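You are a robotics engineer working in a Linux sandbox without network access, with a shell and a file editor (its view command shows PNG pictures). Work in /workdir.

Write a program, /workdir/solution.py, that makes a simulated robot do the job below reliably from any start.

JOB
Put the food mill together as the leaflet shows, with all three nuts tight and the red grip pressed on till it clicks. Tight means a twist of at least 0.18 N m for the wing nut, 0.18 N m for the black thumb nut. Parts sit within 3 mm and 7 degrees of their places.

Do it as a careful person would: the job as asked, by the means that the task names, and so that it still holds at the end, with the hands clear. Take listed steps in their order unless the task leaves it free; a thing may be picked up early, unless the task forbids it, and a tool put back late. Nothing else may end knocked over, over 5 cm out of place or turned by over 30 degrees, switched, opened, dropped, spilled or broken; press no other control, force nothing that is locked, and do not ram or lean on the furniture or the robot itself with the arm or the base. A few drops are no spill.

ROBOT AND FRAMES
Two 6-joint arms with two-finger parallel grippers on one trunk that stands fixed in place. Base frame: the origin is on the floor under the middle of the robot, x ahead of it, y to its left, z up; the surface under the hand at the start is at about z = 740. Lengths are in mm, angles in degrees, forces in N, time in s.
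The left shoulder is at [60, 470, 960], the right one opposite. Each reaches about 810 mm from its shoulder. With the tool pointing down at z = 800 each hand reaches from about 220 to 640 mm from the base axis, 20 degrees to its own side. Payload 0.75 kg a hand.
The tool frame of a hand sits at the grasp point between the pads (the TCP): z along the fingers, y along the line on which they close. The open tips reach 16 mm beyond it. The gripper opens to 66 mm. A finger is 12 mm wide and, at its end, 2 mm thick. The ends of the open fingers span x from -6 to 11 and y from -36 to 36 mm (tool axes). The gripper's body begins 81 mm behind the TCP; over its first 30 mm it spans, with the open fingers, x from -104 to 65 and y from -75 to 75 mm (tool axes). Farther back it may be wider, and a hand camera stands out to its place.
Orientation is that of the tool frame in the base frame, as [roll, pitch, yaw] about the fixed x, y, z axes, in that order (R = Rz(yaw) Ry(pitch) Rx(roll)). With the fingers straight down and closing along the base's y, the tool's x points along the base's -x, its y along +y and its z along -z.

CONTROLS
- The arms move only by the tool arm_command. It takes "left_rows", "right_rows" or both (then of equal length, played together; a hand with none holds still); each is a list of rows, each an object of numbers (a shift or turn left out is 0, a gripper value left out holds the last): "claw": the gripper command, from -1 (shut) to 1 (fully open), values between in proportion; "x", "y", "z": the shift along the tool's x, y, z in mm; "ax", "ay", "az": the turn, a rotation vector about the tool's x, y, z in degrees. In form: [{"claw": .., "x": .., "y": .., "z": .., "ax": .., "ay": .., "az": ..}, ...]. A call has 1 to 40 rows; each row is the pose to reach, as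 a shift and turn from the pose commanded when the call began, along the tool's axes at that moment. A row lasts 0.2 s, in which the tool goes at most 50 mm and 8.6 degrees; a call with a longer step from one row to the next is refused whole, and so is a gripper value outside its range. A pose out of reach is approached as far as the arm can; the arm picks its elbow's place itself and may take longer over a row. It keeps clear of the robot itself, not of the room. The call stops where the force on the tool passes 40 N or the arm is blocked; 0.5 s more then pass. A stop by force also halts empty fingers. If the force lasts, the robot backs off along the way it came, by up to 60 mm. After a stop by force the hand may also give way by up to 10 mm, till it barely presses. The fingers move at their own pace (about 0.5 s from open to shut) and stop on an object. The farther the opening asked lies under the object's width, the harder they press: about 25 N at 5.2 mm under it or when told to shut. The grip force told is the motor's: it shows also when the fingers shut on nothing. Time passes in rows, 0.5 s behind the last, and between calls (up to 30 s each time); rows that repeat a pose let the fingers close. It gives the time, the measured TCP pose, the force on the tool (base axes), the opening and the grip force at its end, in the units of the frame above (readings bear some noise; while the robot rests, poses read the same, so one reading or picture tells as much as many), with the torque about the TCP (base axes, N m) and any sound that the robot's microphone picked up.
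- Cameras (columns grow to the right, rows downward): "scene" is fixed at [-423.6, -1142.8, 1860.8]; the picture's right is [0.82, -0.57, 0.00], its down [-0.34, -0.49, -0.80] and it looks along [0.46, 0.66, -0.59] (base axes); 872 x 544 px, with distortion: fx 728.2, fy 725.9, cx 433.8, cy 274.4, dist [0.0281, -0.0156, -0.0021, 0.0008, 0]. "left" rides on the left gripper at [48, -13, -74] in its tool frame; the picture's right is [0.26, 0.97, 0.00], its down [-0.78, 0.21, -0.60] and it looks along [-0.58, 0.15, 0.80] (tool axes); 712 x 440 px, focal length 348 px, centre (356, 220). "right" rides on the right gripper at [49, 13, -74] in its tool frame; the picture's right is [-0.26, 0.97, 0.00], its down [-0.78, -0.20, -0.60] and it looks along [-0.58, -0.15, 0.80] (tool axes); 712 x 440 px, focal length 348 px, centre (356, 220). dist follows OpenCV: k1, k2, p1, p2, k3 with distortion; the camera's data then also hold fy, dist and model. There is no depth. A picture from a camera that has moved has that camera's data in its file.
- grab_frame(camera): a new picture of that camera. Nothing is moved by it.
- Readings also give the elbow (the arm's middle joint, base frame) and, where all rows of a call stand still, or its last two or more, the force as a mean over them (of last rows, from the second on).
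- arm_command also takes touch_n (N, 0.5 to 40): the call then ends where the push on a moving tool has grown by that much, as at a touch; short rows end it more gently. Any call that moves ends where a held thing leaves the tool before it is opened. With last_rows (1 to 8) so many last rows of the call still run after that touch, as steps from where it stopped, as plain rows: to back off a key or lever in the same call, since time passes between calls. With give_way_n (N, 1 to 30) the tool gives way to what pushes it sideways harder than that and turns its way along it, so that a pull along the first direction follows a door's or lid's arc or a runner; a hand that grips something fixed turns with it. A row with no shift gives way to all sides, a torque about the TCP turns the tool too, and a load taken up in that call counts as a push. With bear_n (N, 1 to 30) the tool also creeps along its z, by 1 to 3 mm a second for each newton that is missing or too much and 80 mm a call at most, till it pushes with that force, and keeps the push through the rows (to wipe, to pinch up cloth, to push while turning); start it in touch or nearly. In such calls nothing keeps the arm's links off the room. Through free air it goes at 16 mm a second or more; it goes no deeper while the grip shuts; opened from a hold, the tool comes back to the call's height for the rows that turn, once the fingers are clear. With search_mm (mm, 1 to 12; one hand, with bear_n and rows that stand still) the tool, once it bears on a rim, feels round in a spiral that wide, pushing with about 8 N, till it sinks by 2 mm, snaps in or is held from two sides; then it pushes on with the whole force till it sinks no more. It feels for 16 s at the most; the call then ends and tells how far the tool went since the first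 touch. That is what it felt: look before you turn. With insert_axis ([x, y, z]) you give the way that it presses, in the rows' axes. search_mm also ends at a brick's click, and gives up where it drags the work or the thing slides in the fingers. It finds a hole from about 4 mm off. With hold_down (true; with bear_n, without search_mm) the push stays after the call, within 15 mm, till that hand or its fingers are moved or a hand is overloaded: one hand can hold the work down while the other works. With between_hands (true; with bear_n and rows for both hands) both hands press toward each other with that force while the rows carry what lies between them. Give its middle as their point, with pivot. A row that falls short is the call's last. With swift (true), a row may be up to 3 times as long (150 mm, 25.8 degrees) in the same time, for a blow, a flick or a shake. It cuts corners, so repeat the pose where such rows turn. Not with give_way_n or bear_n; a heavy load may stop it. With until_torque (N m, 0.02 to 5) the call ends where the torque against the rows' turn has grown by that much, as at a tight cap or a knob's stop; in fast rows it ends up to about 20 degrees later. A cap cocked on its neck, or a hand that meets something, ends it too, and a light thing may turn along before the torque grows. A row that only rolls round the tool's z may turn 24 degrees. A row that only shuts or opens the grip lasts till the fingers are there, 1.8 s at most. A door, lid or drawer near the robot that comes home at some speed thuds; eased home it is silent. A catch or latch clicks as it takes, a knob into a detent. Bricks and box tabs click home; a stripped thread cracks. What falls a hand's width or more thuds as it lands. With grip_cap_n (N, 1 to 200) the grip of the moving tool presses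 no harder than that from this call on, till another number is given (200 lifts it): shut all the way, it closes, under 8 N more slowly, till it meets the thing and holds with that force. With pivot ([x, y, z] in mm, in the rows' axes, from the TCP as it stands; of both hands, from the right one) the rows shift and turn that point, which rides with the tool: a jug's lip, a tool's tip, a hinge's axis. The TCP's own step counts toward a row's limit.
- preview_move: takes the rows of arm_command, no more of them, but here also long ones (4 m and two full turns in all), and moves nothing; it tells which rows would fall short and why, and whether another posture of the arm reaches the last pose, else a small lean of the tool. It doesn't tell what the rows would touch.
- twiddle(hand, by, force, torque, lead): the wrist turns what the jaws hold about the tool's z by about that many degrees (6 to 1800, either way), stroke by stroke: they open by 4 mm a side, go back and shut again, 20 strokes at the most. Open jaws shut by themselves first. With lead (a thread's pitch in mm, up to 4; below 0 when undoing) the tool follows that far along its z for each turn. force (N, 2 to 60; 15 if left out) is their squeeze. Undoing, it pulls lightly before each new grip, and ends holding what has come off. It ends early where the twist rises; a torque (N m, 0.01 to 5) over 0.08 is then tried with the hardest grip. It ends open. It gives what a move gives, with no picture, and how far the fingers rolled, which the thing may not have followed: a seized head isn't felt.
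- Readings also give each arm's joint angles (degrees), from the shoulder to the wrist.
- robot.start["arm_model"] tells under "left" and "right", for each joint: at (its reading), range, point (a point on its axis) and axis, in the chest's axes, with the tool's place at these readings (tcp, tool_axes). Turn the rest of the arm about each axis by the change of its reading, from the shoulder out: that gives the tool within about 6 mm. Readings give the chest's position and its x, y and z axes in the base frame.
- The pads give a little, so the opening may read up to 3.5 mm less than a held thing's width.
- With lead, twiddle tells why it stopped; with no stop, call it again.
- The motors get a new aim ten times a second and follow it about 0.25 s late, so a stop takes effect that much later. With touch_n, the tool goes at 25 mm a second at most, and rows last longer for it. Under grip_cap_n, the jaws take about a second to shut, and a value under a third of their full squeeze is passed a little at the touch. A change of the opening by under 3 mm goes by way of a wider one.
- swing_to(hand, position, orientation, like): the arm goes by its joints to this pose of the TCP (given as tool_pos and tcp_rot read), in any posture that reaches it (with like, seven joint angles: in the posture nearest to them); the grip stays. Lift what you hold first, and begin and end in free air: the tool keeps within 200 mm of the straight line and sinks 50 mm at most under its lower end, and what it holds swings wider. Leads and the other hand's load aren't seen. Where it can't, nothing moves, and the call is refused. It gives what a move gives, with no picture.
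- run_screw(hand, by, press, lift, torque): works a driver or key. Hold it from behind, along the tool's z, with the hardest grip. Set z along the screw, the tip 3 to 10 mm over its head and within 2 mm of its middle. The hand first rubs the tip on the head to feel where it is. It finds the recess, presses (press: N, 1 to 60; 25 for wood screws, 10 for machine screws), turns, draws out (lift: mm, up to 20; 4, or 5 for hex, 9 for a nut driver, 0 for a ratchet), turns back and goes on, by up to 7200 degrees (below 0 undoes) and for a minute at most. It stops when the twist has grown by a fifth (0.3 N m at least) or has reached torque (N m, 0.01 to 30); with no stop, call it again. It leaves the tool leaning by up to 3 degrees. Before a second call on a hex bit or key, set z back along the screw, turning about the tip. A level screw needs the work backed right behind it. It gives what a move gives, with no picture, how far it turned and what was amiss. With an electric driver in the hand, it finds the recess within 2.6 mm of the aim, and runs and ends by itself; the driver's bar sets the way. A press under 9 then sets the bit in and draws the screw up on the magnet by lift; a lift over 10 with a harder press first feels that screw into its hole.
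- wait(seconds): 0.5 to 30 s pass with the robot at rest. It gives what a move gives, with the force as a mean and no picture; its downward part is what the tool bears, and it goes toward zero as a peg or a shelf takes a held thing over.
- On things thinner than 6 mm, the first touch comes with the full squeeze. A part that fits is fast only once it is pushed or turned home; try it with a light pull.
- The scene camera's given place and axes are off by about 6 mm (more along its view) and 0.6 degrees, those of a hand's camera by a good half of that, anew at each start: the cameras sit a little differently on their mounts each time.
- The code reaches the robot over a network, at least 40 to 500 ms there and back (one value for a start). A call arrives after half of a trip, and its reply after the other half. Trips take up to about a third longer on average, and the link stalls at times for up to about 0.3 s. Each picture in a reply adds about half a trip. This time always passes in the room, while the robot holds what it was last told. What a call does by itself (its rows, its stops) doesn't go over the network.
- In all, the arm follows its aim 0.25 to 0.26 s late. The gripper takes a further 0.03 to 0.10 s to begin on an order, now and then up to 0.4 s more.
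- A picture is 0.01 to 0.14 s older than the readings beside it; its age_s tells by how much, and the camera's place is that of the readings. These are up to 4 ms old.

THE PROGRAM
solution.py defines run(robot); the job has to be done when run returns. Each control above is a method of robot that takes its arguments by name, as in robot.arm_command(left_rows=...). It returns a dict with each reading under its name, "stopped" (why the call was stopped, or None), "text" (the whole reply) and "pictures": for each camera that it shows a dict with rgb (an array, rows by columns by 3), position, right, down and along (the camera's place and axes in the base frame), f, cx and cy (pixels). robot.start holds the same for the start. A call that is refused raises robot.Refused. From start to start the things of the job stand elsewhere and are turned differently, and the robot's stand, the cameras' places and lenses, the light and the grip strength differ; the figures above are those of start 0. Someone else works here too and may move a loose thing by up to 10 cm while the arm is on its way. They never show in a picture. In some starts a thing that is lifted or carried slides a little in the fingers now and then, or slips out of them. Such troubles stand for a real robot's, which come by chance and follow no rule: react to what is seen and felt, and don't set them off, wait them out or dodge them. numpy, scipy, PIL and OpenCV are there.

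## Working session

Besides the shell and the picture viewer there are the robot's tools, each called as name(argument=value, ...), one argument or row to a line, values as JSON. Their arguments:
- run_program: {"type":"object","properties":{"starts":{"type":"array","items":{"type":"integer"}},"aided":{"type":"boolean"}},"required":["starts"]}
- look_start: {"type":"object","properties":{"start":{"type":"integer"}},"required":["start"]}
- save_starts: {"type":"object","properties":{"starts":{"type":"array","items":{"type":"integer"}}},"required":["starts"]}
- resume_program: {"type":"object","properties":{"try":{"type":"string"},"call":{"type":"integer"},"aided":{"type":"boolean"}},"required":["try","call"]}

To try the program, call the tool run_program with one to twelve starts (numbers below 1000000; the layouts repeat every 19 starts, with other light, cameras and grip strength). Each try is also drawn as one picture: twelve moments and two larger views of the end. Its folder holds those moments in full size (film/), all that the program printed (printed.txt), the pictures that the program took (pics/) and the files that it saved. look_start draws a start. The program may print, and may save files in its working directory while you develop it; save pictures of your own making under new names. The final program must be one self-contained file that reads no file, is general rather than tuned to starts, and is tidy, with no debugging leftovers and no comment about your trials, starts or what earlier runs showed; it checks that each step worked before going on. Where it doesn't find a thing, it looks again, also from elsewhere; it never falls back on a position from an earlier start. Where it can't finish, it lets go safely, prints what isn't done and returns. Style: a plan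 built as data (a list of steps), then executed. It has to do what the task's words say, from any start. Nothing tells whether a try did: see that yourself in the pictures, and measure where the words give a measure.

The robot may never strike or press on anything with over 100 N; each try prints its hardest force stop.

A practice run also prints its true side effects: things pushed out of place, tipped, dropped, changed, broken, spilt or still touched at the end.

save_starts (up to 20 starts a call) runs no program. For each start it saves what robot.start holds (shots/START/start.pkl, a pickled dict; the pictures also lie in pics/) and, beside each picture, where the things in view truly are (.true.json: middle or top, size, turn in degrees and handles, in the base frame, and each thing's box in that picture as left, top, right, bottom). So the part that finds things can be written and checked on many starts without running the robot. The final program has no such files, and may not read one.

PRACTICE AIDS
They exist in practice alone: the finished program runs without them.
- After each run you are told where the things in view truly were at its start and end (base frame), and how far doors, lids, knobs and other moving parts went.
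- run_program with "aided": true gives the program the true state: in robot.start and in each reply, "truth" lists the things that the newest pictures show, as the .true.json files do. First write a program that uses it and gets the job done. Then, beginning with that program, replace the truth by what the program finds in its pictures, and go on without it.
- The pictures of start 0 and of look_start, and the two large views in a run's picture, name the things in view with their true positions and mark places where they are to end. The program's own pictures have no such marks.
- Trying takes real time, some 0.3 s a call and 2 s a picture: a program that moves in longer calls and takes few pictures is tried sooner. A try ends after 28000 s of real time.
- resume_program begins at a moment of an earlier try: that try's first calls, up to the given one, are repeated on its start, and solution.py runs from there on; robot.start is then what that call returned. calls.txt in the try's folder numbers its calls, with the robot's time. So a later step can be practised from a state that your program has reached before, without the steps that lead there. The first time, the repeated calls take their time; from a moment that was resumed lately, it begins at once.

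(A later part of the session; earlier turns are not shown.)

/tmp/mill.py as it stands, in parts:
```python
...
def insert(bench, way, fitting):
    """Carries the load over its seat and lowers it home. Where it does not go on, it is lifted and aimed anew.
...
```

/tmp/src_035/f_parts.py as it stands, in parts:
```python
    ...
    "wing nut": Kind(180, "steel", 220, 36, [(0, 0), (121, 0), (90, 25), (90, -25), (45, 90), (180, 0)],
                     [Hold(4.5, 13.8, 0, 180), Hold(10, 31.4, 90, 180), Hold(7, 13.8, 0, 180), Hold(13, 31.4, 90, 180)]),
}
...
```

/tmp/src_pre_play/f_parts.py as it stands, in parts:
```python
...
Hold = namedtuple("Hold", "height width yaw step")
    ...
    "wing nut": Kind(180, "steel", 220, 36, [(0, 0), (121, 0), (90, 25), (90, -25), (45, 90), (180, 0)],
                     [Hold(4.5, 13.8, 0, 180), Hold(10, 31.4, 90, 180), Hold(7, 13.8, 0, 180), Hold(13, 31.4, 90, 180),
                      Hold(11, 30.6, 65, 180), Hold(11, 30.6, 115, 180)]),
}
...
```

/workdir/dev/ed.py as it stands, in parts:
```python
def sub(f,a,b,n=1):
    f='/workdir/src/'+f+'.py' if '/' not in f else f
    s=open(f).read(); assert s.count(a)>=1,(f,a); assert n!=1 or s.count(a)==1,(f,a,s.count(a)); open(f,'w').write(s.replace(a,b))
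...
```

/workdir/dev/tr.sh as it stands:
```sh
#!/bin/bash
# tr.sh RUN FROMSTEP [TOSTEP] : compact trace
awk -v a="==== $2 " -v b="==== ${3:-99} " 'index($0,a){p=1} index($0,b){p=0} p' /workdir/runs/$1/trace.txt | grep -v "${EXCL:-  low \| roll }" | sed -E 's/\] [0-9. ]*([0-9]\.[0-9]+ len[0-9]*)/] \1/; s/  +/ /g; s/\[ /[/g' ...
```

```bash
cd /workdir && cat src/d_arm.py && cat dev/build.py
```

```text
# ---------------------------------------------------------------- one arm

FULL_OPENING = 66.0
ARM_DOUBT = np.r_[np.radians([2, 1.5, 1.5, 4, 4, 2]), np.radians([0, 0.08, 0.15, 0.2, 0.2, 0]) + 1e-6,
                  spread(12, 0.12), spread(4, 0.35)]


class Link:
    """The robot, its newest readings, and whether a snap fit was last heard to close rather than to pop open."""

    def __init__(self, robot):
        self.robot, self.reading, self.clicked = robot, robot.start, False

    def call(self, control, **arguments):
        try:
            reply = getattr(self.robot, control)(**arguments)
        except self.robot.Refused as refusal:
            raise Trouble(f"{control} was refused: {refusal}") from None
        if "left_tool_pos" in reply:
            self.reading = reply
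        for sound in re.findall(r"snap|click|pop", "".join(re.findall(r"^heard.*", reply.get("text", ""), re.MULTILINE))):
            self.clicked = sound != "pop"
        return reply


def slackness(side, joints):
    """How far each joint's aim lies from the joint at rest, and how much farther it must lead to move it."""
    load = weight_torques(*forward(side, joints))
    return (np.radians(load * [0, -0.135, -0.115, -0.4, -0.4, 0]),
            np.radians([0.135, 0.2 + 0.075 * abs(load[1]), 0.33, 0.18, 0.22, 0.125]))


def between(start, end, mm, degrees):
    """Poses from after start up to end, no farther apart than that."""
    step = difference(end, start)
    count = int(max(np.linalg.norm(step[:3]) / mm, np.degrees(np.linalg.norm(step[3:])) / degrees)) + 1
    return [nudged(start, step * k / count) for k in range(1, count + 1)]


def claw(opening):
    return float(np.clip(2 * opening / FULL_OPENING - 1, -1, 1))


def allowed(joints):
    return ((joints > JOINT_RANGE[0]) & (joints < JOINT_RANGE[1])).all(-1)


class Arm:
    """An arm as it truly stands: its readings, put right by the errors that calibration has found.

    errors: the joints' offsets and their sag, the stand's shift and turn, the camera's shift and turn.
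    aim: the joint angles last commanded; only a guess while the arm is `adrift` after a stop.
    load, hold, origin: the part in the fingers, where they hold it, and the pose from which they took it.
    taken, grip: its pose in the tool frame as it was taken, and as it was last seen.
    """

    def __init__(self, link, name):
        self.link, self.name, self.side = link, name, SIDES[name]
        self.errors = np.zeros(len(ARM_DOUBT))
        self.aim, self.adrift = self.joints(), True
        self.load = self.hold = self.origin = self.taken = self.grip = None
        camera = link.reading["pictures"][name]
        axes = Rotation.from_matrix(np.array([camera["right"], camera["down"], camera["along"]]).T).as_matrix()
        self.given_mount = inverse(self.read_pose()) @ frame(camera["position"], axes)

    def read(self, what):
        return np.array(self.link.reading[f"{self.name}_{what}"], float)

    @property
    def opening(self):
        return float(self.read("opening"))

    def read_pose(self):
        return frame(self.read("tool_pos"), Rotation.from_euler("xyz", self.read("tcp_rot"), degrees=True).as_matrix())

    def joints(self):
        return backward(self.side, self.read_pose())

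    def stand(self):
        return frame(shoulder(self.side) + self.errors[12:15], rotation(self.errors[15:18])) @ frame(-shoulder(self.side))

    def bent(self, joints):
        return self.errors[:6] + self.errors[6:12] * weight_torques(*forward(self.side, joints))

    def tool_at(self, joints):
        return self.stand() @ forward(self.side, joints + self.bent(joints))[0]

    def tool(self):
        return self.tool_at(self.joints())

    def tool_slopes(self, joints):
        tool, points, directions = forward(self.side, joints + self.bent(joints))
        slopes = jacobian(tool[:3, 3], points, directions)
        return np.hstack([slopes, slopes * weight_torques(tool, points, directions),
                          lever(tool[:3, 3] - shoulder(self.side)), np.zeros((6, 6))])

    def mount(self):
        return nudged(self.given_mount, self.errors[18:])

    def bulk(self, tool, opening=None):
        """The hand and its load, with the tool at that pose."""
        load = [(self.load.shape, tool @ self.grip)] if self.load else []
        return hand(tool, self.opening if opening is None else opening) + load

    def joints_for(self, tool):
        """The readings at which the tool truly has this pose."""
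        true = backward(self.side, inverse(self.stand()) @ tool)
        return true - self.bent(true - self.errors[:6])

    def strain(self, tools):
        """How awkward each of these poses is for the arm; infinite if it has too little room to move there."""
        true = backward(self.side, inverse(self.stand()) @ tools)
        joints = true - self.errors[:6]
        used = ((joints - EASY_RANGE[:, None]) / (JOINT_RANGE - EASY_RANGE)[:, None]).max(0).clip(0)
        feasible = (used < 0.86).all(-1) & (true[..., 2] > JOINT_RANGE[0, 2])
        return np.where(feasible, 3 * (used ** 2).sum(-1) + 0.05 * joints[..., 5] ** 2, np.inf)

    def drawn_in(self, tool):
        """The pose, moved level towards the shoulder as far as is needed to reach it with ease."""
        for _ in range(40):
            if self.joints_for(tool)[2] > JOINT_RANGE[0, 2] + 0.06:
                break
            tool = frame(5 * unit((shoulder(self.side) - apply(tool, -HAND * Z)) * (1, 1, 0))) @ tool
        return tool

    def rows(self, aims, opening):
        back, rows = inverse(forward(self.side, self.aim)[0]), []
        for aim in aims:
            step = back @ forward(self.side, aim)[0]
            rows.append(dict(zip(("x", "y", "z", "ax", "ay", "az"), np.r_[step[:3, 3], np.degrees(rotation_vector(step))].tolist())))
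            if opening is not None:
                rows[-1]["claw"] = claw(opening)
        return rows

    def command(self, rows, aim, **options):
        """Sends rows that end at these joint angles. False if they ended at the torque asked for."""
        reply = self.link.call("arm_command", **{f"{self.name}_rows": rows}, **options)
        stop = reply["stopped"] or ("out of reach" if "approached as far" in reply["text"] else None)
        moved = not np.allclose(aim, self.aim)
        self.aim, self.adrift = (self.joints(), True) if stop else (aim, self.adrift)
        stop = stop if moved else reply["stopped"]
        if stop and "left the tool" in stop:
            raise Slipped(f"something slipped out of the {self.name} hand")
        if stop and "torque grew" not in stop:
            raise Trouble(f"the {self.name} arm stopped: {stop}")
        return not stop

    def play(self, aims, opening=None):
        """Sends the joints' aims, one a row."""
        for first in range(0, len(aims), 20):
            batch = aims[first:first + 20]
            self.command(self.rows(batch, opening), batch[-1])

    def paced(self, aims, pace):
        """The way through these aims, cut into rows of at most `pace` mm."""
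        aims, lengths = np.array([self.aim] + aims), [0.0]
        for start, end in zip(aims, aims[1:]):
            tool, points, directions = forward(self.side, (start + end) / 2)
            speed = jacobian(tool[:3, 3], points, directions) @ (end - start)
            lengths.append(max(np.linalg.norm(speed[:3]) / pace, np.degrees(np.linalg.norm(speed[3:])) / min(6.5, pace), 1e-3))
        ends = np.cumsum(lengths)
        marks = np.linspace(0, ends[-1], int(ends[-1]) + 2)[1:]
        return list(np.transpose([np.interp(marks, ends, angles) for angles in aims.T]))

    def follow(self, path, pace, opening=None):
        """Takes the joints along a path of readings, leading each by the lag that its friction causes."""
        if not allowed(np.array(path[-1])):
            raise Trouble(f"a pose is out of the {self.name} arm's reach")
        start, aims, gone = self.joints(), [], np.zeros(6)
        sag, friction = slackness(self.side, start)
        way = np.clip((self.aim - start - sag) / friction, -1, 1)
        for before, joints in zip([start] + path, path):
            step = joints - before
            gone = np.where(gone * step >= 0, gone + step, step)
            way = np.where(abs(gone) > 0.0008, np.sign(gone), way)
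            sag, friction = slackness(self.side, joints)
            aims += [before + sag + way * friction] * (not aims) + [joints + sag + way * friction]
        self.play(self.paced(aims, pace), opening)

    def line(self, start, end):
        return [self.joints_for(pose) for pose in between(start, end, 12, 4)]

    def glide(self, tool, pace=10.0, opening=None):
        self.follow(self.line(self.tool(), tool), pace, opening)

    def settle(self, point, target, within=0.8, height=1.5, tries=6):
        """Brings a point of the tool to target. The wrist, which moves only in jerks, is left as it stands."""
        for _ in range(tries):
            joints, place = self.joints(), apply(self.tool(), point)
            miss, (sag, friction) = target - place, slackness(self.side, joints)
            if np.hypot(*miss[:2]) < within and abs(miss[2]) < height:
                return
            slopes = jacobian(place, *forward(self.side, joints)[1:])[:3]
            used = [0, 1, 2] if abs(miss[2]) > 0.8 * height else [0, 2]
            step = np.zeros(6)
            step[used] = np.linalg.solve(slopes[:len(used), used], miss[:len(used)]).clip(-0.02, 0.02)
            way = np.sign(step) * (abs(step) * np.linalg.norm(slopes, axis=0) > 0.5 * within)
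            lead = np.clip(way * (self.aim - joints - sag), 0.5 * friction, friction + 0.004)
            self.play([np.where(way, joints + sag + way * (lead + 0.7 * abs(step)), self.aim)])

    def roll(self, degrees, feed=0.0, opening=None, rests=0, **options):
        """Turns the tool about its own axis (clockwise if positive) while it advances by feed, then rests some rows.

        With an opening, the fingers open that far for the turn and shut again after it.
        """
        shares = np.linspace(0, 1, int(abs(degrees) / (22 if opening else 15)) + 2)
        first, *rows = [{"az": float(degrees * part), "z": float(feed * part)} for part in shares]
        if opening:
            rows = [{**first, "claw": claw(opening)}] * 2 + rows + rows[-1:] + [{**rows[-1], "claw": -1}] * 3
        aim = backward(self.side, forward(self.side, self.aim)[0] @ shift(z=feed) @ turn(Z, degrees))
        return self.command(rows + rows[-1:] * rests, aim, **options)

    def relax(self):
        """Takes all push off the joints."""
        self.play(self.paced([self.joints() + slackness(self.side, self.joints())[0]], 10))

    def anchor(self):
        """Makes the commanded pose a known one. The hand has to be in free air."""
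        aim = self.joints()
        self.link.call("swing_to", hand=self.name, position=self.read("tool_pos").tolist(),
                       orientation=self.read("tcp_rot").tolist(), like=self.read("joint angles").tolist())
        self.aim, self.adrift = aim, False

    def set_fingers(self, opening):
        self.play([self.aim] * 4, opening)

    def look(self):
        return View(self.link.call("grab_frame", camera=self.name)["pictures"][self.name], self)


# build.py [final] | [last=N] [resume=RUN:STEP] [attempts=N]
import glob,sys,pickle
A=dict((a.split('=')+[''])[:2] for a in sys.argv[1:])
s=''.join(open(f).read() for f in sorted(glob.glob('/workdir/src/*.py')))
if 'final' not in A:
    t=open('/workdir/dev/trace.py').read()
    if 'last' in A: t=t.replace('LAST = 99','LAST = '+A['last'])
    if 'attempts' in A: t+='ATTEMPTS = '+A['attempts']+'\n'
    if 'drops' in A: t+='DROPS = '+A['drops']+'\n'
    if 'resume' in A:
        r,k=A['resume'].split(':'); t=t.replace('RESUME = None',f'RESUME = ({r!r}, {k})')
        print('call',pickle.load(open(f'/workdir/runs/{r}/state{k}.pkl','rb'))['n'])
    s+=t
compile(s,'solution.py','exec'); open('/workdir/solution.py','w').write(s)
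```

```bash
cd /workdir && grep -n "take .*wing nut.* hold 11 " runs/03[4-8]*/trace.txt | cut -c1-200; echo; grep -h "take .*wing nut" runs/03[4-8]*/trace.txt | sed -E 's/.* hold ([0-9.]+) .*/\1/' | sort | uniq -c; cat dev/trace.py | head -120
```

```text
runs/037_start154/trace.txt:127:[ 315  658s] take first wing nut right cost 9.7 hold 11 tilt 37->56 open 47/47 to [363.3 163.8 867.9] t0
runs/037_start154/trace.txt:133:[ 341  738s] take first wing nut right cost 18.7 hold 11 tilt 10->8 open 47/47 to [ 475.  -208.4  757.3] t90
runs/037_start154/trace.txt:139:[ 363  813s] take first wing nut right cost 21.1 hold 11 tilt 27->13 open 39/47 to [ 475.  -208.4  757.3] t90
runs/037_start154/trace.txt:147:[ 393  904s] take first wing nut right cost 9.0 hold 11 tilt 34->56 open 39/47 to [362.4 164.2 867.9] t0
runs/037_start156/trace.txt:128:[ 371  688s] take first wing nut right cost 10.9 hold 11 tilt 42->42 open 47/47 to [397.3 161.5 866.8] t0
runs/038_start167/trace.txt:168:[ 350  772s] take second wing nut right cost 10.1 hold 11 tilt 49->49 open 47/47 to [346.9 190.7 868.4] t0
runs/038_start167/trace.txt:177:[ 396  906s] take second wing nut right cost 12.2 hold 11 tilt 49->49 open 47/47 to [346.9 191.5 867.4] t0
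runs/038_start167/trace.txt:186:[ 443 1039s] take second wing nut right cost 14.0 hold 11 tilt 49->49 open 47/47 to [348.1 191.3 867.5] t0
runs/038_start167/trace.txt:193:[ 464 1120s] take second wing nut right cost 16.6 hold 11 tilt 49->49 open 47/47 to [347.  193.4 867.3] t0
runs/038_start167/trace.txt:203:[ 512 1256s] take second wing nut right cost 19.3 hold 11 tilt 49->49 open 47/47 to [347.1 191.3 867.9] t0
runs/038_start167/trace.txt:212:[ 560 1406s] take second wing nut right cost 21.4 hold 11 tilt 49->49 open 47/47 to [345.7 191.9 867.2] t0
runs/038_start167/trace.txt:219:[ 581 1486s] take second wing nut right cost 22.9 hold 11 tilt 49->49 open 47/47 to [346.  192.8 867.9] t0
runs/038_start167/trace.txt:226:[ 603 1560s] take second wing nut right cost 24.5 hold 11 tilt 49->49 open 47/47 to [346.5 193.2 867.3] t0
runs/038_start174/trace.txt:152:[ 348  721s] take second wing nut left cost 9.0 hold 11 tilt 21->21 open 47/47 to [419.9 165.8 866.1] t0

     58 10
     14 11
     91 4.5
      3 7


# ======== development trace (not part of the final program)
import os, pickle, time, functools, traceback
np.set_printoptions(precision=1, suppress=True, linewidth=200)
_log, _S = open("trace.txt", "w", buffering=1), dict(n=0, depth=0, pend=[], hold=0, bench=None, fits=[], truth=[], t=0, pic=0)
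os.makedirs("ov", exist_ok=True)
def say(*a): print(f"[{_S['n']:4d} {_S['t']:4.0f}s]", *a, file=_log)
def _d(a, b): d = difference(a, b); return np.r_[d[:3], np.degrees(d[3:])]
def _flush():
    b = _S["bench"]
    for n, v, held in _S["pend"]:
        items = b.scenery() + ([(v.arm.load.shape, v.tool @ v.arm.grip)] if v.arm.load else [])
        im = cv2.resize(v.rgb, None, fx=2, fy=2, interpolation=cv2.INTER_CUBIC)
        for i, (sh, p) in enumerate(items):
            for x, y in (v.outline(sh, p, items[:i] + items[i + 1:]).pixels * 2 + .5).clip(-50, 5000): cv2.circle(im, (int(x * 4), int(y * 4)), 3, (0, 255, 0), -1, cv2.LINE_AA, 2)
        cv2.imwrite(f"ov/{n:04d}.jpg", im[:, :, ::-1], [1, 85])
    _S["pend"] = []
_call = Link.call
def _mycall(self, control, **kw):
    if not _S["hold"] and _S["pend"]: _flush()
    _S["n"] += 1
    r = _call(self, control, **kw)
    _S["t"] = r.get("time", _S["t"])
    if r.get("stopped") and "torque grew" not in r["stopped"]: say("STOP", r["stopped"][:150])
    for l in r.get("text", "").splitlines():
        if l.startswith("heard"): say(l)
    if "approached as far" in r.get("text", ""): say("FAR", [l for l in r["text"].splitlines() if "approached as far" in l][0][:400])
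    for h in SIDES:
        if f"{h}_force" in r and np.linalg.norm(r[f"{h}_force"]) > 22: say("force", h, r[f"{h}_force"])
    if r.get("truth"): _S["truth"] = r["truth"]
    return r
Link.call = _mycall
_look = Arm.look
def _mylook(self):
    v = _look(self); b = _S["bench"]
    if b.top is not None: _S["pend"].append((_S["n"], v, None))
    pickle.dump(dict(arm=self.name, joints=v.joints, opening=v.opening, tool=v.tool, camera=v.camera, focal=v.focal, centre=v.centre, rgb=cv2.imencode(".png", v.rgb)[1], truth=_S["truth"],
                     things={n: t.pose for n, t in b.things.items()}, load=self.load and (self.load.name, self.grip, self.taken), errors=self.errors), open(f"ov/{_S['n']:04d}.pkl", "wb"))
    return v
Arm.look = _mylook
_align = align
def align(*a, **k):
    f = _align(*a, **k); _S["fits"].append(f); return f
def _shares(): return " ".join(f"{f.share:.2f}" for f in _S["fits"][-7:]) + (f" len{_S['fits'][-1].length:.0f}" if _S["fits"] else "")
def _wrap(owner, name, before=None, after=None, hold=False):
    fn = getattr(owner, name) if owner else globals()[name]
    @functools.wraps(fn)
    def w(*a, **k):
        s = before(*a, **k) if before else None
        if after: _S["fits"] = []
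        _S["hold"] += hold
        try: r = fn(*a, **k)
        finally: _S["hold"] -= hold
        if after: after(s, r, *a, **k)
        return r
    setattr(owner, name, w) if owner else globals().__setitem__(name, w)
def _way(w): return f"{w.arm.name} cost {w.cost:.1f} hold {w.hold.height} tilt {tilt(w.start @ w.grasp @ DOWN):.0f}->{tilt(w.target @ w.grasp @ DOWN):.0f} open {w.opening:.0f}/{w.release:.0f} to {w.target[:3, 3]} t{tilt(w.target):.0f}"
_NM = {'disc': 'disc', 'paddle': 'paddle', 'bar': 'bridge', 'crank': 'mill crank', 'grip': 'grip', 'sleeve': 'sleeve', 'thumb nut': 'thumb', 'wing nut': 'wing'}
def _true(p):
    T = [t for t in _S["truth"] if _NM[p.kind] in t["name"]]
    if not T or p.pose is None: return ""
    c = p.middle; t = min(T, key=lambda t: np.linalg.norm(t["centre"] - c))
    return f"| true-off {c - t['centre']} tilt {t['tilt']} z {t['foot_top_z']}"
_bf = best_fit
def best_fit(fits, **k):
    if traceback.extract_stack()[-2].name == "inspect": _S["ins"] = " ".join(f"{f.share:.2f}" for f in fits) + f" len{fits[0].length:.0f}"
    return _bf(fits, **k)
_wrap(Bench, "views_of", None, lambda s, r, b, p, *a: len(r) < 2 and say(" views", len(r)) or len(r) == 2 and angle_between(r[0].eye - p, r[1].eye - p) < 30 and say(f" parallax {angle_between(r[0].eye - p, r[1].eye - p):.0f}"), hold=True); _wrap(Bench, "survey", hold=True)
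_wrap(Bench, "locate", lambda b, p: p.pose, lambda s, r, b, p: say("locate", p.name, p.pose[:3, 3], f"t{tilt(p.pose):.0f}", s is not None and _d(p.pose, s), _shares(), _true(p)))
_wrap(Bench, "search", lambda b, p: say("SEARCH", p.name))
_wrap(Bench, "seek_mill", lambda b: say("SEEK hopper"))
_wrap(Bench, "check_grip", lambda b, a: a.grip, lambda s, r, b, a: say(" grip", f"o{a.opening:.1f}", _d(a.grip @ shift(z=a.hold.height), s @ shift(z=a.hold.height)), f"best {max(f.share for f in _S['fits']):.2f} first {_S['fits'][0].share:.2f} len{_S['fits'][0].length:.0f}"))
_wrap(Bench, "refit_mill", lambda b, *a: b.hopper.pose, lambda s, r, b, *a: say(" mill", r, _d(b.hopper.pose, s), _shares()))
_wrap(Bench, "follow_mill", lambda b, *a: b.hopper.pose, lambda s, r, b, *a: say(" track", True, _d(b.hopper.pose @ shift(z=140), s @ shift(z=140)), f"z{b.hopper.pose[2, 3] - TABLE_Z:.1f} best {max(f.share for f in _S['fits']):.2f} first {_S['fits'][0].share:.2f} len{_S['fits'][0].length:.0f}"))
_wrap(Bench, "track_swing", lambda b, *a: b.hopper.pose, lambda s, r, b, *a: say(" swing", _d(b.hopper.pose, s), b.hopper.pose[:2, 3], round(heading(b.hopper.pose[:3, 0])), _shares()))
_wrap(Bench, "refit_on_mill", lambda b, v, p, *a, **k: p.pose, lambda s, r, b, v, p, *a, **k: say(" on mill", p.name, _d(p.pose, s), f"best {max(f.share for f in _S['fits']):.2f} len{_S['fits'][0].length:.0f}"))
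_wrap(None, "shut_on", lambda b, p, w: say("take", p.name, _way(w)))
_wrap(None, "slide_hopper", lambda b, P: say("slide", P[0, :2, 3], round(heading(P[0, :3, 0])), P[-1, :2, 3], round(heading(P[-1, :3, 0]))))
_wrap(None, "lower", None, lambda s, r, a, seat, *x: say(f" lower -> {r} {(inverse(seat) @ a.tool() @ a.grip)[2, 3]:.1f}", "F", a.read("force")))
_wrap(None, "press", None, lambda s, r, b, a, o: say("   eased", (a.tool() @ a.grip)[:3, 3], "F", a.read("force")))
_wrap(None, "let_go", lambda a, o: say(" let go", a.load.name, (a.tool() @ a.grip)[:3, 3], f"t{tilt(a.tool() @ a.grip):.0f}"))
_wrap(None, "inspect", None, lambda s, r, b, p, *a: say(" inspect", p.name, r is not None and _d(r, np.eye(4)), _S.pop("ins", ""), _true(p)))
_wrap(None, "recover", lambda b, t: say("TROUBLE", repr(t), "".join(f" <{f.name}:{f.lineno}" for f in traceback.extract_tb(t.__traceback__)[::-1][:6])))
_wrap(Arm, "roll", None, lambda s, r, a, d, *x, **k: d > 0 and say(f"  roll {d:.0f} {r} z {a.tool()[2, 3] - TABLE_Z:.1f} o {a.opening:.1f} T {a.read('wrist_torque')[2]:.2f} F {a.read('force')}"))
_wrap(Arm, "glide", None, lambda s, r, a, t, *x: traceback.extract_stack()[-3].name == "move" and say("   low", _d(a.tool() @ a.grip, t @ a.grip), f"z {(a.tool() @ a.grip)[2, 3] - TABLE_Z:.1f} F", a.read("force")))
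_wrap(Arm, "play", None, lambda s, r, a, *x: traceback.extract_stack()[-4].name == "press" and say("   press", (a.tool() @ a.grip)[:3, 3], f"t{tilt(a.tool() @ a.grip):.1f} o{a.opening:.1f} F", a.read("force"), a.read("wrist_torque")))
_wrap(Arm, "settle", None, lambda s, r, a, p, t, *x, **k: say(" settle", apply(a.tool(), p) - t))
_wrap(None, "calibrate", None, lambda s, r, *a, **k: say("calibrate", np.round(r, 2).tolist()))
_wrap(Bench, "find_loose", None, lambda s, r, b, v: say("found", [(p.name, None if p.pose is None else (p.pose[:2, 3].round().tolist(), round(tilt(p.pose)))) for p in b.loose()]))
_carry_out = carry_out
def carry_out(bench, step):
    k = [s.title for s in PLAN].index(step.title)
    say(f"==== {k} {step.title} (cpu {time.process_time():.0f})")
    pickle.dump(dict(n=_S["n"], top=bench.top, things={n: (t.pose, t.fitted) for n, t in bench.things.items()}, arms=[(a.errors, a.aim, a.adrift, a.given_mount) for a in bench.arms]), open(f"state{k}.pkl", "wb"))
    return _carry_out(bench, step)
DROPS = 0.0
_D = dict(rng=None, left=None, done={})
_take0, _play0 = take, Arm.play
def take(bench, part, way):
    if _D["rng"] is None: _D["rng"] = np.random.default_rng(int(abs(bench.arms[0].errors).sum() * 1e6))
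    r = _D["rng"]; _D["left"] = None
    if r.random() < DROPS * 0.3 ** _D["done"].get(part.name, 0): _D["left"] = int(r.uniform(4, 26) if r.random() < .85 else r.uniform(26, 45))
    _take0(bench, part, way)
def _myplay(self, aims, opening=None):
    names = [f.name for f in traceback.extract_stack()]
    if _D["left"] is None or not self.load or not ("travel" in names or "take" in names and "shut_on" not in names): return _play0(self, aims, opening)
    if _D["left"] > len(aims):
        _D["left"] -= len(aims); return _play0(self, aims, opening)
    k, _D["left"] = _D["left"], None
    _D["done"][self.load.name] = _D["done"].get(self.load.name, 0) + 1
    batch = (list(aims) + [aims[-1]] * 3)[:k + 2][:40]
    rows = self.rows(batch, None)
    for row in rows[-3:]: row["claw"] = claw(self.hold.width + 12)
    self.command(rows, batch[-1])
    say("DROP", self.load.name, "at", self.tool()[:3, 3], "from", self.origin[:3, 3])
    print("DROP", self.load.name)
    _play0(self, [self.aim] * 4, 0)
    self.adrift = True
    raise Slipped("dropped on purpose")
```

```bash
cd /workdir && W=200 bash dev/tr.sh 038_start174 6 9 | head -70; echo ......; W=200 bash dev/tr.sh 037_start156 7 8 | head -30; echo ....;  W=200 bash dev/tr.sh 037_start154 7 8 | head -50
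```

```text
[231 429s] ==== 6 choose a stud for each wing nut (cpu 69)
[231 429s] SEARCH second wing nut
[235 439s] found [('crank', ([543.0, -88.0], 0)), ('grip', ([289.0, 137.0], 1)), ('thumb nut', ([348.0, -127.0], 1)), ('first wing nut', ([330.0, -314.0], 1)), ('second wing nut', None)]
[260 484s] mill True [0.4 -0.8 -1.1 -0.1 0. -0.2] 0.74 len3204
[260 484s] found [('crank', ([542.0, -89.0], 3)), ('grip', ([289.0, 137.0], 1)), ('thumb nut', ([348.0, -127.0], 1)), ('first wing nut', ([330.0, -315.0], 2)), ('second wing nut', ([295.0, -8.0], 2))]
[260 484s] ==== 7 screw on the first wing nut (cpu 83)
[267 512s] locate first wing nut [329.7 -315.6 740.4] t1 [-0.6 -0.4 0.7 1.5 0.2 -0.6] 0.67 len831 | true-off [-3.4 -0.5 0.8] tilt 0 z [740.0, 757.0]
[267 512s] take first wing nut right cost 1.1 hold 4.5 tilt 6->7 open 30/30 to [414.3 -47.2 866.1] t0
[270 518s] settle [0.2 -0.1 0.2]
[274 523s] grip o12.8 [0.3 -0.1 -0.5 -0.4 -0.3 -0.2] best 0.67 first 0.67 len536
[278 531s] grip o12.8 [-0.1 0. -0.1 -0.1 0.5 0.2] best 0.63 first 0.63 len532
[278 531s] track True [-0.4 0. 0.5 0.1 0.1 -0.3] z0.4 best 0.78 first 0.75 len2075
[281 535s] grip o12.8 [0. 0. -0. -0.1 -0.1 -0. ] best 0.63 first 0.61 len529
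[281 535s] track True [0.1 -0. 0.1 0. 0. -0. ] z0.5 best 0.75 first 0.75 len1612
[285 540s] settle [-0.7 -0. -1.4]
[287 544s] lower -> True -1.4 F [-1.1 -0.4 5.1]
[288 544s] grip o12.8 [-0.2 -0. 0.4 0.3 0.4 0. ] best 0.56 first 0.50 len527
[288 544s] let go first wing nut [413.5 -47.1 864.7] t0
[295 557s] mill True [0.8 -0.6 0.2 -0.1 0. 0.4] 0.83 len3650
[295 557s] on mill paddle [-0. -0.1 0. -0. -0. -0.1] best 0.62 len922
[295 557s] inspect first wing nut [-0. 0.4 0.4 1. 0.1 -29.9] 0.65 len660 | true-off [-1.3 -0.2 1.7] tilt 0 z [866.0, 883.0]
[298 567s] track True [-0.6 -0. -0.1 0.1 -0.1 -0.2] z0.5 best 0.76 first 0.74 len2255
[298 567s] on mill first wing nut [0.2 -0.2 0. -0. 0. 0.1] best 0.51 len503
[305 576s] settle [0.1 1.3 0.4]
[344 712s] mill True [1.7 1.2 -0.2 -0. 0. -0.2] 0.62 len3900
[344 712s] on mill paddle [0.4 -0.3 0. 0. -0. -2.1] best 0.61 len779
[344 712s] inspect first wing nut [0.1 -0.1 -5.1 0.4 -1.3 60.7] 0.64 len682 | true-off [-0.9 -1.4 1.7] tilt 0 z [860.0, 877.0]
[344 712s] ==== 8 screw on the second wing nut (cpu 97)
[348 721s] locate second wing nut [294.8 -7.3 740.4] t0 [-0.6 1.1 0.6 2.4 1.1 -0.7] 0.69 len682 | true-off [-1.2 0.7 0.8] tilt 0 z [740.0, 757.0]
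[348 721s] take second wing nut left cost 9.0 hold 11 tilt 21->21 open 47/47 to [419.9 165.8 866.1] t0
[354 748s] settle [-0.1 0.9 -0.1]
[357 753s] TROUBLE Trouble('the fingers did not shut on the second wing nut as they should') <shut_on:1861 <w:2398 <take:1870 <take:2449 <put_on:2181 <screw_on:2285
[364 765s] mill True [-0.3 2.4 1.7 0.2 -0.4 0.1] 0.63 len3798
[364 765s] on mill paddle [0.2 0.8 0. -0. -0. 0.7] best 0.56 len593
[375 795s] SEARCH second wing nut
[379 805s] found [('crank', ([542.0, -89.0], 3)), ('grip', ([289.0, 137.0], 1)), ('thumb nut', ([348.0, -127.0], 1)), ('second wing nut', ([328.0, 40.0], 1))]
[385 822s] locate second wing nut [326.4 40.7 740.1] t1 [30.9 43.3 1.1 -0.8 0.5 -131.9] 0.56 len555 | true-off [-1.6 1.8 0.5] tilt 0 z [740.0, 757.0]
[390 835s] locate grip [289.7 138. 740.7] t0 [0.9 1.3 1.2 0.2 -1. -2.1] 0.77 len749 | true-off [-0.3 2.1 0.8] tilt 0 z [740.0, 778.0]
[390 835s] take grip left cost 1.1 hold 27 tilt 7->7 open 43/43 to [350. 325. 748.9] t0
[395 847s] settle [-0.2 0.6 0.9]
[399 851s] grip o26.5 [0.3 -0.2 0.8 -0.1 -0.7 0. ] best 0.65 first 0.65 len502
[403 857s] grip o26.5 [0.1 -0. -0.3 -0. -0.3 0. ] best 0.72 first 0.72 len488
[404 859s] let go grip [348.9 325.5 750.6] t0
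[412 873s] locate second wing nut [326.4 40.9 740. ] t1 [0.1 0.2 -0.1 0.6 -0.2 0.4] 0.57 len554 | true-off [-1.5 1.9 0.4] tilt 0 z [740.0, 757.0]
[412 873s] slide [417.2 62. ] -1 [567.2 122. ] -1
[415 881s] track True [2.1 0. -3.7 -0.2 0.3 -0.6] z-1.8 best 0.64 first 0.38 len2390
[420 894s] swing [-4.4 3.5 -0.1 -0.1 0.1 3.4] [551. 108.8] 0.72 len1918
[422 898s] swing [-3.7 1.9 -0.1 -0.2 0.1 2.6] [567.9 119.8] -2 0.67 0.73 0.67 len1919
[429 911s] mill True [-1.4 1.1 0.1 -0. -0.4 0.6] 0.59 len4630
[433 922s] locate second wing nut [327.1 40.2 740.3] t1 [0.7 -0.7 0.3 -0.8 -0. -0. ] 0.64 len814 | true-off [-0.8 1.3 0.7] tilt 0 z [740.0, 757.0]
[433 922s] take second wing nut left cost 1.6 hold 4.5 tilt 1->0 open 30/30 to [450. 300. 748.9] t0
[436 934s] settle [-0.2 -0.1 0.5]
[440 939s] grip o12.9 [0. -0. -0.2 0.2 -0.2 0.5] best 0.58 first 0.58 len523
[445 948s] grip o12.9 [0.1 0.1 0.2 -0.1 0.9 -0.1] best 0.49 first 0.48 len521
[446 950s] let go second wing nut [451. 300.3 748.9] t0
[449 955s] slide [566.5 120.9] -1 [376.5 70.9] -1
[452 961s] track True [0.6 -0.8 -0.3 0.3 0. 0.9] z-0.2 best 0.67 first 0.66 len2045
[457 974s] swing [-2.4 6.6 0.9 0.3 -0.1 6.9] [385.3 87.5] 0.50 len1892
[459 977s] swing [-0.8 13.2 -0.2 0.1 -0.4 8.8] [380.9 84.1] 0.64 len1801
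[461 980s] swing [-0.1 17.6 -0.2 -0.3 -0.3 11.2] [375.5 78.3] 0.25 len1731
[468 995s] mill True [-3.9 0.4 0.5 0.3 0. 2. ] 0.62 len5166
[473 1008s] locate second wing nut [450.3 299.3 750.4] t0 [-0.4 -1. 1.3 -0. -0.3 -0.1] 0.62 len858 | true-off [0.3 1.2 1.8] tilt 0 z [749.0, 766.0]
[473 1008s] take second wing nut left cost 1.0 hold 4.5 tilt 0->0 open 30/30 to [363.7 184.4 866.3] t0
[476 1015s] settle [-0.1 -0. 0.3]
[480 1019s] grip o12.8 [-0.7 -0.1 0.1 0.1 0.3 0.1] best 0.51 first 0.49 len497
[483 1024s] grip o12.8 [0. 0. 0.2 -0.3 0.4 -0. ] best 0.58 first 0.56 len501
[483 1024s] track True [0.6 0.5 -0.1 -0.1 0. -0. ] z0.2 best 0.72 first 0.67 len1608
[486 1027s] grip o12.8 [0.1 -0. -0.1 0.2 0.2 0.1] best 0.53 first 0.51 len499
[486 1027s] track True [0.2 0.3 0.8 -0.1 0.1 0. ] z1.0 best 0.77 first 0.75 len1540
[487 1030s] settle [0.1 -0.4 -0.1]
......
[310 567s] ==== 7 screw on the first wing nut (cpu 113)
[316 584s] locate first wing nut [396.3 -319.5 739.6] t1 [0.3 -3.8 -1.7 2.3 0.2 -1.2] 0.47 len823 | true-off [2.3 2.4 -0.1] tilt 0 z [740.0, 757.0]
[316 584s] take first wing nut right cost 4.3 hold 10 tilt 50->49 open 47/47 to [395.1 162.5 866. ] t0
[321 594s] settle [-0.5 -0.8 0.5]
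[324 597s] grip o30.9 [0.2 -0.1 -2. -0. 1.1 0.1] best 0.66 first 0.55 len553
[326 603s] heard: thud
[326 603s] DROP first wing nut at [470.2 -194.2 880.4] from [395.6 -318. 741.2]
[327 605s] TROUBLE Slipped('dropped on purpose') <_myplay:2441 <follow:814 <travel:1304 <go:1317 <look_from:1971 <insert:1984
[334 618s] mill True [0.7 1. 1.3 0.4 -0. -0.3] 0.71 len3616
[334 618s] on mill paddle [-0. 0.1 0. 0. 0. -0.4] best 0.55 len476
[334 618s] SEARCH first wing nut
[341 633s] found [('crank', None), ('grip', ([519.0, -324.0], 3)), ('thumb nut', ([579.0, -267.0], 36)), ('first wing nut', None), ('second wing nut', ([602.0, -128.0], 2))]
[366 673s] mill True [0.1 -1.7 -0.8 -0.3 0.3 -0. ] 0.75 len5712
[366 673s] found [('crank', ([465.0, -17.0], 9)), ('grip', ([519.0, -326.0], 1)), ('thumb nut', ([580.0, -269.0], 32)), ('first wing nut', ([602.0, -130.0], 1)), ('second wing nut', ([425.0, -344.0], 
[371 688s] locate first wing nut [601.1 -131.4 750.6] t0 False 0.41 0.41 0.25 0.19 0.41 0.51 0.52 len831 | true-off [0.1 0.7 2. ] tilt 0 z [749.0, 766.0]
[371 688s] take first wing nut right cost 10.9 hold 11 tilt 42->42 open 47/47 to [397.3 161.5 866.8] t0
[377 718s] settle [-0.1 0.4 -0.9]
[379 723s] TROUBLE Trouble('the fingers did not shut on the first wing nut as they should') <shut_on:1837 <w:2374 <take:1846 <take:2425 <put_on:2157 <screw_on:2261
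[388 740s] mill True [0. 1. -0.1 0.1 -0.2 -0. ] 0.76 len3793
[388 740s] on mill paddle [-0.3 0.6 0. 0. 0. -0.2] best 0.61 len723
[395 756s] locate first wing nut [610.4 -135.1 750.4] t1 [8.1 -3.5 1.1 -0. -0.2 114.7] 0.66 len754 | true-off [-0.7 0.9 1.8] tilt 0 z [749.0, 766.0]
[395 756s] take first wing nut right cost 4.7 hold 10 tilt 50->49 open 47/47 to [396.9 162.4 866.8] t0
[399 766s] settle [-0.7 -0.5 -1.1]
[402 769s] grip o31.0 [-0.2 -0. 0.2 0. 0.3 -0.2] best 0.64 first 0.64 len552
[405 776s] grip o31.0 [0. 0. 0.1 0.2 0.2 -0.1] best 0.72 first 0.70 len551
[405 776s] track True [0.8 -1.1 -0.5 -0.2 0.1 0.1] z0.0 best 0.84 first 0.83 len754
[408 778s] grip o31.0 [0. 0. -0.1 0. -0.1 -0. ] best 0.72 first 0.71 len552
[408 778s] track True [0.6 0.3 0.7 -0.2 0.1 -0. ] z0.7 best 0.81 first 0.81 len1560
[411 782s] settle [0.4 -0.2 1.2]
[413 787s] force right [10.1, 21.3, -4.3]
....
[250 486s] ==== 7 screw on the first wing nut (cpu 66)
[256 504s] locate first wing nut [366.8 -149.8 750.4] t1 [-0.3 -1.1 0.7 -0.4 -0.5 0.4] 0.58 len854 | true-off [-1.3 0.2 1.8] tilt 0 z [749.0, 766.0]
[256 504s] take first wing nut right cost 3.4 hold 4.5 tilt 42->42 open 30/30 to [361.8 164.7 866.9] t0
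[266 519s] settle [1.5 0.1 1.6]
[269 523s] grip o12.9 [-2.1 0.2 0.1 -0.1 -0.1 0.1] best 0.68 first 0.33 len361
[271 529s] heard: thud
[271 529s] DROP first wing nut at [394.2 -50.4 905.6] from [366.2 -149.5 749. ]
[272 530s] TROUBLE Slipped('dropped on purpose') <_myplay:2441 <follow:814 <travel:1304 <go:1317 <look_from:1971 <insert:1984
[280 547s] mill True [-0.5 -0.1 -0.3 0.6 0.3 -0.2] 0.66 len4382
[280 547s] on mill paddle [0.2 0.3 0. 0. -0. 0.3] best 0.51 len937
[280 547s] SEARCH first wing nut
[286 565s] found [('crank', ([384.0, -291.0], 0)), ('grip', ([313.0, -306.0], 2)), ('thumb nut', ([375.0, -205.0], 0)), ('first wing nut', None), ('second wing nut', ([430.0, -95.0], 125))]
[311 620s] mill True [1.2 0.1 0.5 -0.1 -0.2 -0.1] 0.67 len6440
[311 620s] found [('crank', ([390.0, -287.0], 3)), ('grip', ([319.0, -300.0], 0)), ('thumb nut', ([377.0, -203.0], 2)), ('first wing nut', ([390.0, -187.0], 92)), ('second wing nut', ([430.0, -95.0], 
[315 658s] locate first wing nut [389.9 -187.6 759.5] t93 False 0.59 0.59 0.26 0.19 0.17 0.56 0.26 len895 | true-off [-0.3 0.5 3.2] tilt 93 z [744.0, 767.0]
[315 658s] take first wing nut right cost 9.7 hold 11 tilt 37->56 open 47/47 to [363.3 163.8 867.9] t0
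[324 700s] settle [2. -0.6 -0.3]
[326 703s] TROUBLE Trouble('the fingers did not shut on the first wing nut as they should') <shut_on:1837 <w:2374 <take:1846 <take:2425 <put_on:2157 <screw_on:2261
[334 719s] mill True [-0.2 -0.6 -1.2 -0.3 0.1 0.2] 0.65 len3367
[334 719s] on mill paddle [-0.1 -0.2 0. 0. 0. 0.1] best 0.56 len597
[341 738s] locate first wing nut [384. -187.3 757.4] t98 [-7.8 1.4 -0.6 3.2 4.9 23.5] 0.48 len797 | true-off [-0.2 0.4 0.7] tilt 90 z [744.0, 767.0]
[341 738s] take first wing nut right cost 18.7 hold 11 tilt 10->8 open 47/47 to [475. -208.4 757.3] t90
[345 770s] settle [-0.2 0.1 0.2]
[347 774s] TROUBLE Trouble('the fingers did not shut on the first wing nut as they should') <shut_on:1837 <w:2374 <take:1846 <take:2425 <relay:1871 <choose_way:2123
[355 790s] mill True [-0.8 1. 1. 0.3 -0.1 -0. ] 0.63 len4837
[355 790s] on mill paddle [0. 0.2 0. 0. 0. -0.5] best 0.51 len1050
[363 813s] locate first wing nut [382. -183.1 758.5] t101 [-2.2 3.7 1.1 1. 3.5 2.9] 0.43 len791 | true-off [-0.1 1.2 1.6] tilt 90 z [744.0, 767.0]
[363 813s] take first wing nut right cost 21.1 hold 11 tilt 27->13 open 39/47 to [475. -208.4 757.3] t90
[367 847s] settle [0.6 0.4 0.5]
[369 851s] TROUBLE Trouble('the fingers did not shut on the first wing nut as they should') <shut_on:1837 <w:2374 <take:1846 <take:2425 <relay:1871 <choose_way:2123
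[377 867s] mill True [-0.3 -0.1 0.4 -0.1 0.1 -0.2] 0.72 len3722
[377 867s] on mill paddle [-0.1 0.1 0. -0. 0. -1.9] best 0.60 len946
[384 886s] SEARCH first wing nut
[389 896s] found [('crank', ([390.0, -287.0], 3)), ('grip', ([319.0, -300.0], 0)), ('thumb nut', ([377.0, -203.0], 2)), ('first wing nut', ([353.0, -165.0], 86)), ('second wing nut', ([430.0, -95.0], 
[393 904s] locate first wing nut [352.7 -165.3 758.3] t90 [-30.1 18. -0.1 34. -5.2 -6.2] 0.31 len902 | true-off [-0.6 1.3 2.4] tilt 90 z [744.0, 767.0]
[393 904s] take first wing nut right cost 9.0 hold 11 tilt 34->56 open 39/47 to [362.4 164.2 867.9] t0
[398 942s] settle [0.3 0.7 0.1]
[400 945s] TROUBLE Trouble('the fingers did not shut on the first wing nut as they should') <shut_on:1837 <w:2374 <take:1846 <take:2425 <put_on:2157 <screw_on:2261
[408 962s] mill True [0.3 -0. -0.7 0.1 -0.1 0.1] 0.64 len3927
[408 962s] on mill paddle [0.1 -0.1 -0. -0. -0. 0. ] best 0.59 len941
[414 980s] SEARCH first wing nut
[419 991s] found [('crank', ([390.0, -287.0], 3)), ('grip', ([319.0, -300.0], 0)), ('thumb nut', ([377.0, -203.0], 2)), ('first wing nut', ([343.0, -169.0], 1)), ('second wing nut', ([430.0, -95.0], 1
[423 1001s] locate first wing nut [341.9 -169.1 749.9] t1 [-12.1 -4.3 -6.9 54.3 -75.8 42.3] 0.55 len824 | true-off [-1.2 0.8 1.3] tilt 0 z [749.0, 766.0]
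[423 1001s] take first wing nut right cost 4.6 hold 4.5 tilt 42->42 open 30/30 to [362.4 164. 867.4] t0
[433 1018s] settle [1.4 -0.1 0.9]
[436 1022s] grip o12.7 [-3.1 -0.1 -4.6 -0.2 -0.1 -0.2] best 0.56 first 0.12 len290
[441 1033s] grip o12.7 [-0. -0.1 -0. -0.1 -0.1 -0.1] best 0.55 first 0.55 len161
[441 1033s] track True [1.3 -1.2 -0.6 -0.1 0.1 0.6] z0.4 best 0.84 first 0.83 len630
[444 1036s] grip o12.7 [0. -0. 0. -0. -0.1 -0. ] best 0.55 first 0.55 len164
[444 1036s] track True [-0. 0.2 0.1 0. -0.1 -0.2] z0.5 best 0.80 first 0.80 len1351
```

```bash
cd /workdir && export OMP_NUM_THREADS=1 OPENBLAS_NUM_THREADS=1 && cat dev/ed.py && sed -n 1,30p dev/rv.py && python - <<'E'
import sys; sys.path.insert(0,'/workdir/dev')
from ed import *
sub('f_parts.py','''Hold(13, 31.4, 90, 180),
                      Hold(11, 30.6, 65, 180), Hold(11, 30.6, 115, 180)]),''','''Hold(13, 31.4, 90, 180)]),''')
E
grep -n "wing nut\": Kind" -A2 src/f_parts.py; cd dev; time python drops.py 7 24 2>&1 | sort -n | cut -c1-170
```

```text
def sub(f,a,b,n=1):
    f='/workdir/src/'+f+'.py' if '/' not in f else f
    s=open(f).read(); assert s.count(a)>=1,(f,a); assert n!=1 or s.count(a)==1,(f,a,s.count(a)); open(f,'w').write(s.replace(a,b))
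def fn(f,name,new,indent=''):
    import re
    f='/workdir/src/'+f+'.py'
    s=open(f).read()
    m=re.search(r'^%sdef %s\(.*?(?=^\n+%s\S|^\n+\S|\Z)'%(indent,name,indent),s,re.S|re.M); assert m,name
    open(f,'w').write(s[:m.start()]+new.strip('\n')+'\n'+s[m.end():] if new else s[:m.start()]+s[m.end():].lstrip('\n'))
# replay of views recorded by trace.py
import sys,glob,pickle
sys.path.insert(0,'/workdir/dev')
from load import *
import load
np.set_printoptions(precision=2,suppress=True,linewidth=200)
class FakeArm:
    def __init__(s,d): s.d=d; s.opening=d['opening']; s.name=d['arm']; s.side=SIDES[s.name]
    def joints(s): return s.d['joints']
    def tool_at(s,j): return s.d['tool']
    def mount(s): return inverse(s.d['tool'])@s.d['camera']
def rdir(run): return glob.glob(f'/workdir/runs/{run}')[0]
def rview(run,n):
    d=pickle.load(open(f'{rdir(run)}/ov/{n:04d}.pkl','rb'))
    v=View(dict(rgb=cv2.imdecode(d['rgb'],1),f=d['focal'],cx=d['centre'][0]+.5,cy=d['centre'][1]+.5),FakeArm(d))
    return v,d
def rbench(run,n):
    v,d=rview(run,n)
    b=Bench.__new__(Bench)
    kinds = {"left board": "board", "right board": "board", "peg": "peg", "leaflet": "leaflet", "hopper": "hopper", **PARTS}
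    st=max((pickle.load(open(f,'rb')) for f in glob.glob(rdir(run)+'/state*.pkl')),key=lambda s:s['n'] if s['n']<=n else -1)
    b.things={k:Thing(k,kind,d['things'][k],None,st['things'][k][1]) for k,kind in kinds.items()}
    b.hopper=b.things['hopper']; b.top=st['top']; b.failures=0; b.shunned=[]; b.random=np.random.default_rng(0)
    a=v.arm; a.load=None; held=[]
    if d['load']:
        a.load=b.things[d['load'][0]]; a.grip,a.taken=d['load'][1:3]; held=[(a.load.shape,v.tool@a.grip)]
        a.hold=min(KINDS[a.load.kind].holds,key=lambda h:abs(h.width-a.opening))
    b.arms=[a]
    return b,v,held,d
def dd(a,b): d=difference(a,b); return np.r_[d[:3],np.degrees(d[3:])]
19:    "wing nut": Kind(180, "steel", 220, 36, [(0, 0), (121, 0), (90, 25), (90, -25), (45, 90), (180, 0)],
20-                     [Hold(4.5, 13.8, 0, 180), Hold(10, 31.4, 90, 180), Hold(7, 13.8, 0, 180), Hold(13, 31.4, 90, 180),
21-                      Hold(11, 30.6, 65, 180), Hold(11, 30.6, 115, 180)]),
  0 ok 101 (180,0) @[ 306. -490.] 83s R(first r h11 40>50 t90) => r c7.5 h11 41>49
  1 ok 103 (90,-25) @[ 572. -197.] 10s => r c7.8 h11 48>42
  2 ok 106 (180,0) @[376. -78.] 27s R(first r h4 12>41 t141) => r c5.5 h10 30>91
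  3 ok 107 (180,0) @[ 552. -150.] 33s R(first r h4 12>41 t141) => r c5.7 h10 16>105
  4 ok 108 (180,0) @[ 671. -328.] 38s R(first r h10 26>33 t121) => r c6.0 h10 30>91
  5 FAIL 109 (45,90) @[598. -59.] 88s S S S S S S S X:the first wing S S S S S S X:the first wing S S S S X:no hand can ta
  6 ok 110 (90,-25) @[ 378. -168.] 23s => r c8.5 h11 27>63
  7 ok 111 (45,90) @[ 596. -198.] 1s => r c2.0 h4 38>7
  8 ok 118 (45,90) @[ 465. -346.] 1s => r c3.8 h4 3>42
  9 ok t95 (180,0) @[ 599. -209.] 42s R(first r h10 26>33 t121) => r c5.5 h10 16>105
 10 ok t96 (45,90) @[ 450. -208.] 1s => r c1.3 h4 38>7
 11 FAIL t97 (121,0) @[ 367. -135.] 237s S R(first r h10 12>12 t121) R(first r h10 16>16 t121) R(first r h10 2>2 t121) R(first r h10 9>9 t121) R(first r h10 5>5 t121) X:t
 12 ok 115 (45,90) @[ 553. -298.] 1s => r c2.3 h4 10>35
 13 ok 116 (180,0) @[308. -86.] 58s R(first r h10 33>33 t180) R(first r h4 26>46 t141) S S => l c7.1 h10 30>91
 14 ok 117 (121,0) @[ 311. -285.] 8s R(first r h10 5>5 t121) => r c5.5 h10 30>91
 15 ok 119 (180,0) @[ 508. -169.] 51s R(first r h10 40>19 t121) => r c5.4 h10 30>91
 16 ok 121 (90,-25) @[ 592. -302.] 12s => r c13.1 h11 22>112
 17 ok 123 (45,90) @[ 572. -126.] 1s => r c4.8 h4 18>63
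 18 ok 124 (45,90) @[ 475. -204.] 1s => r c2.3 h4 10>35
 19 ok 125 (90,-25) @[ 466. -132.] 9s => r c7.9 h11 48>42
 20 ok 126 (180,0) @[ 583. -245.] 27s R(first r h4 5>39 t141) => r c5.5 h10 30>91
 21 FAIL 127 (90,25) @[ 671. -281.] 142s S S S S S S S S X:the first wing S S S S S S S X:the first wing S S S S S S X:the first wing
 22 ok 131 (45,90) @[ 469. -136.] 1s => r c1.7 h4 24>21
 23 ok 132 (121,0) @[ 368. -210.] 19s R(first r h10 37>48 t36) => r c3.5 h10 42>42Traceback (most recent call last):
  File "<stdin>", line 3, in <module>
  File "/workdir/dev/ed.py", line 4, in sub
    s=open(f).read(); assert s.count(a)>=1,(f,a); assert n!=1 or s.count(a)==1,(f,a,s.count(a)); open(f,'w').write(s.replace(a,b))
      ~~~~^^^
FileNotFoundError: [Errno 2] No such file or directory: '/workdir/src/f_parts.py.py'

real	8m3.410s
user	14m57.182s
sys	0m5.421s
```

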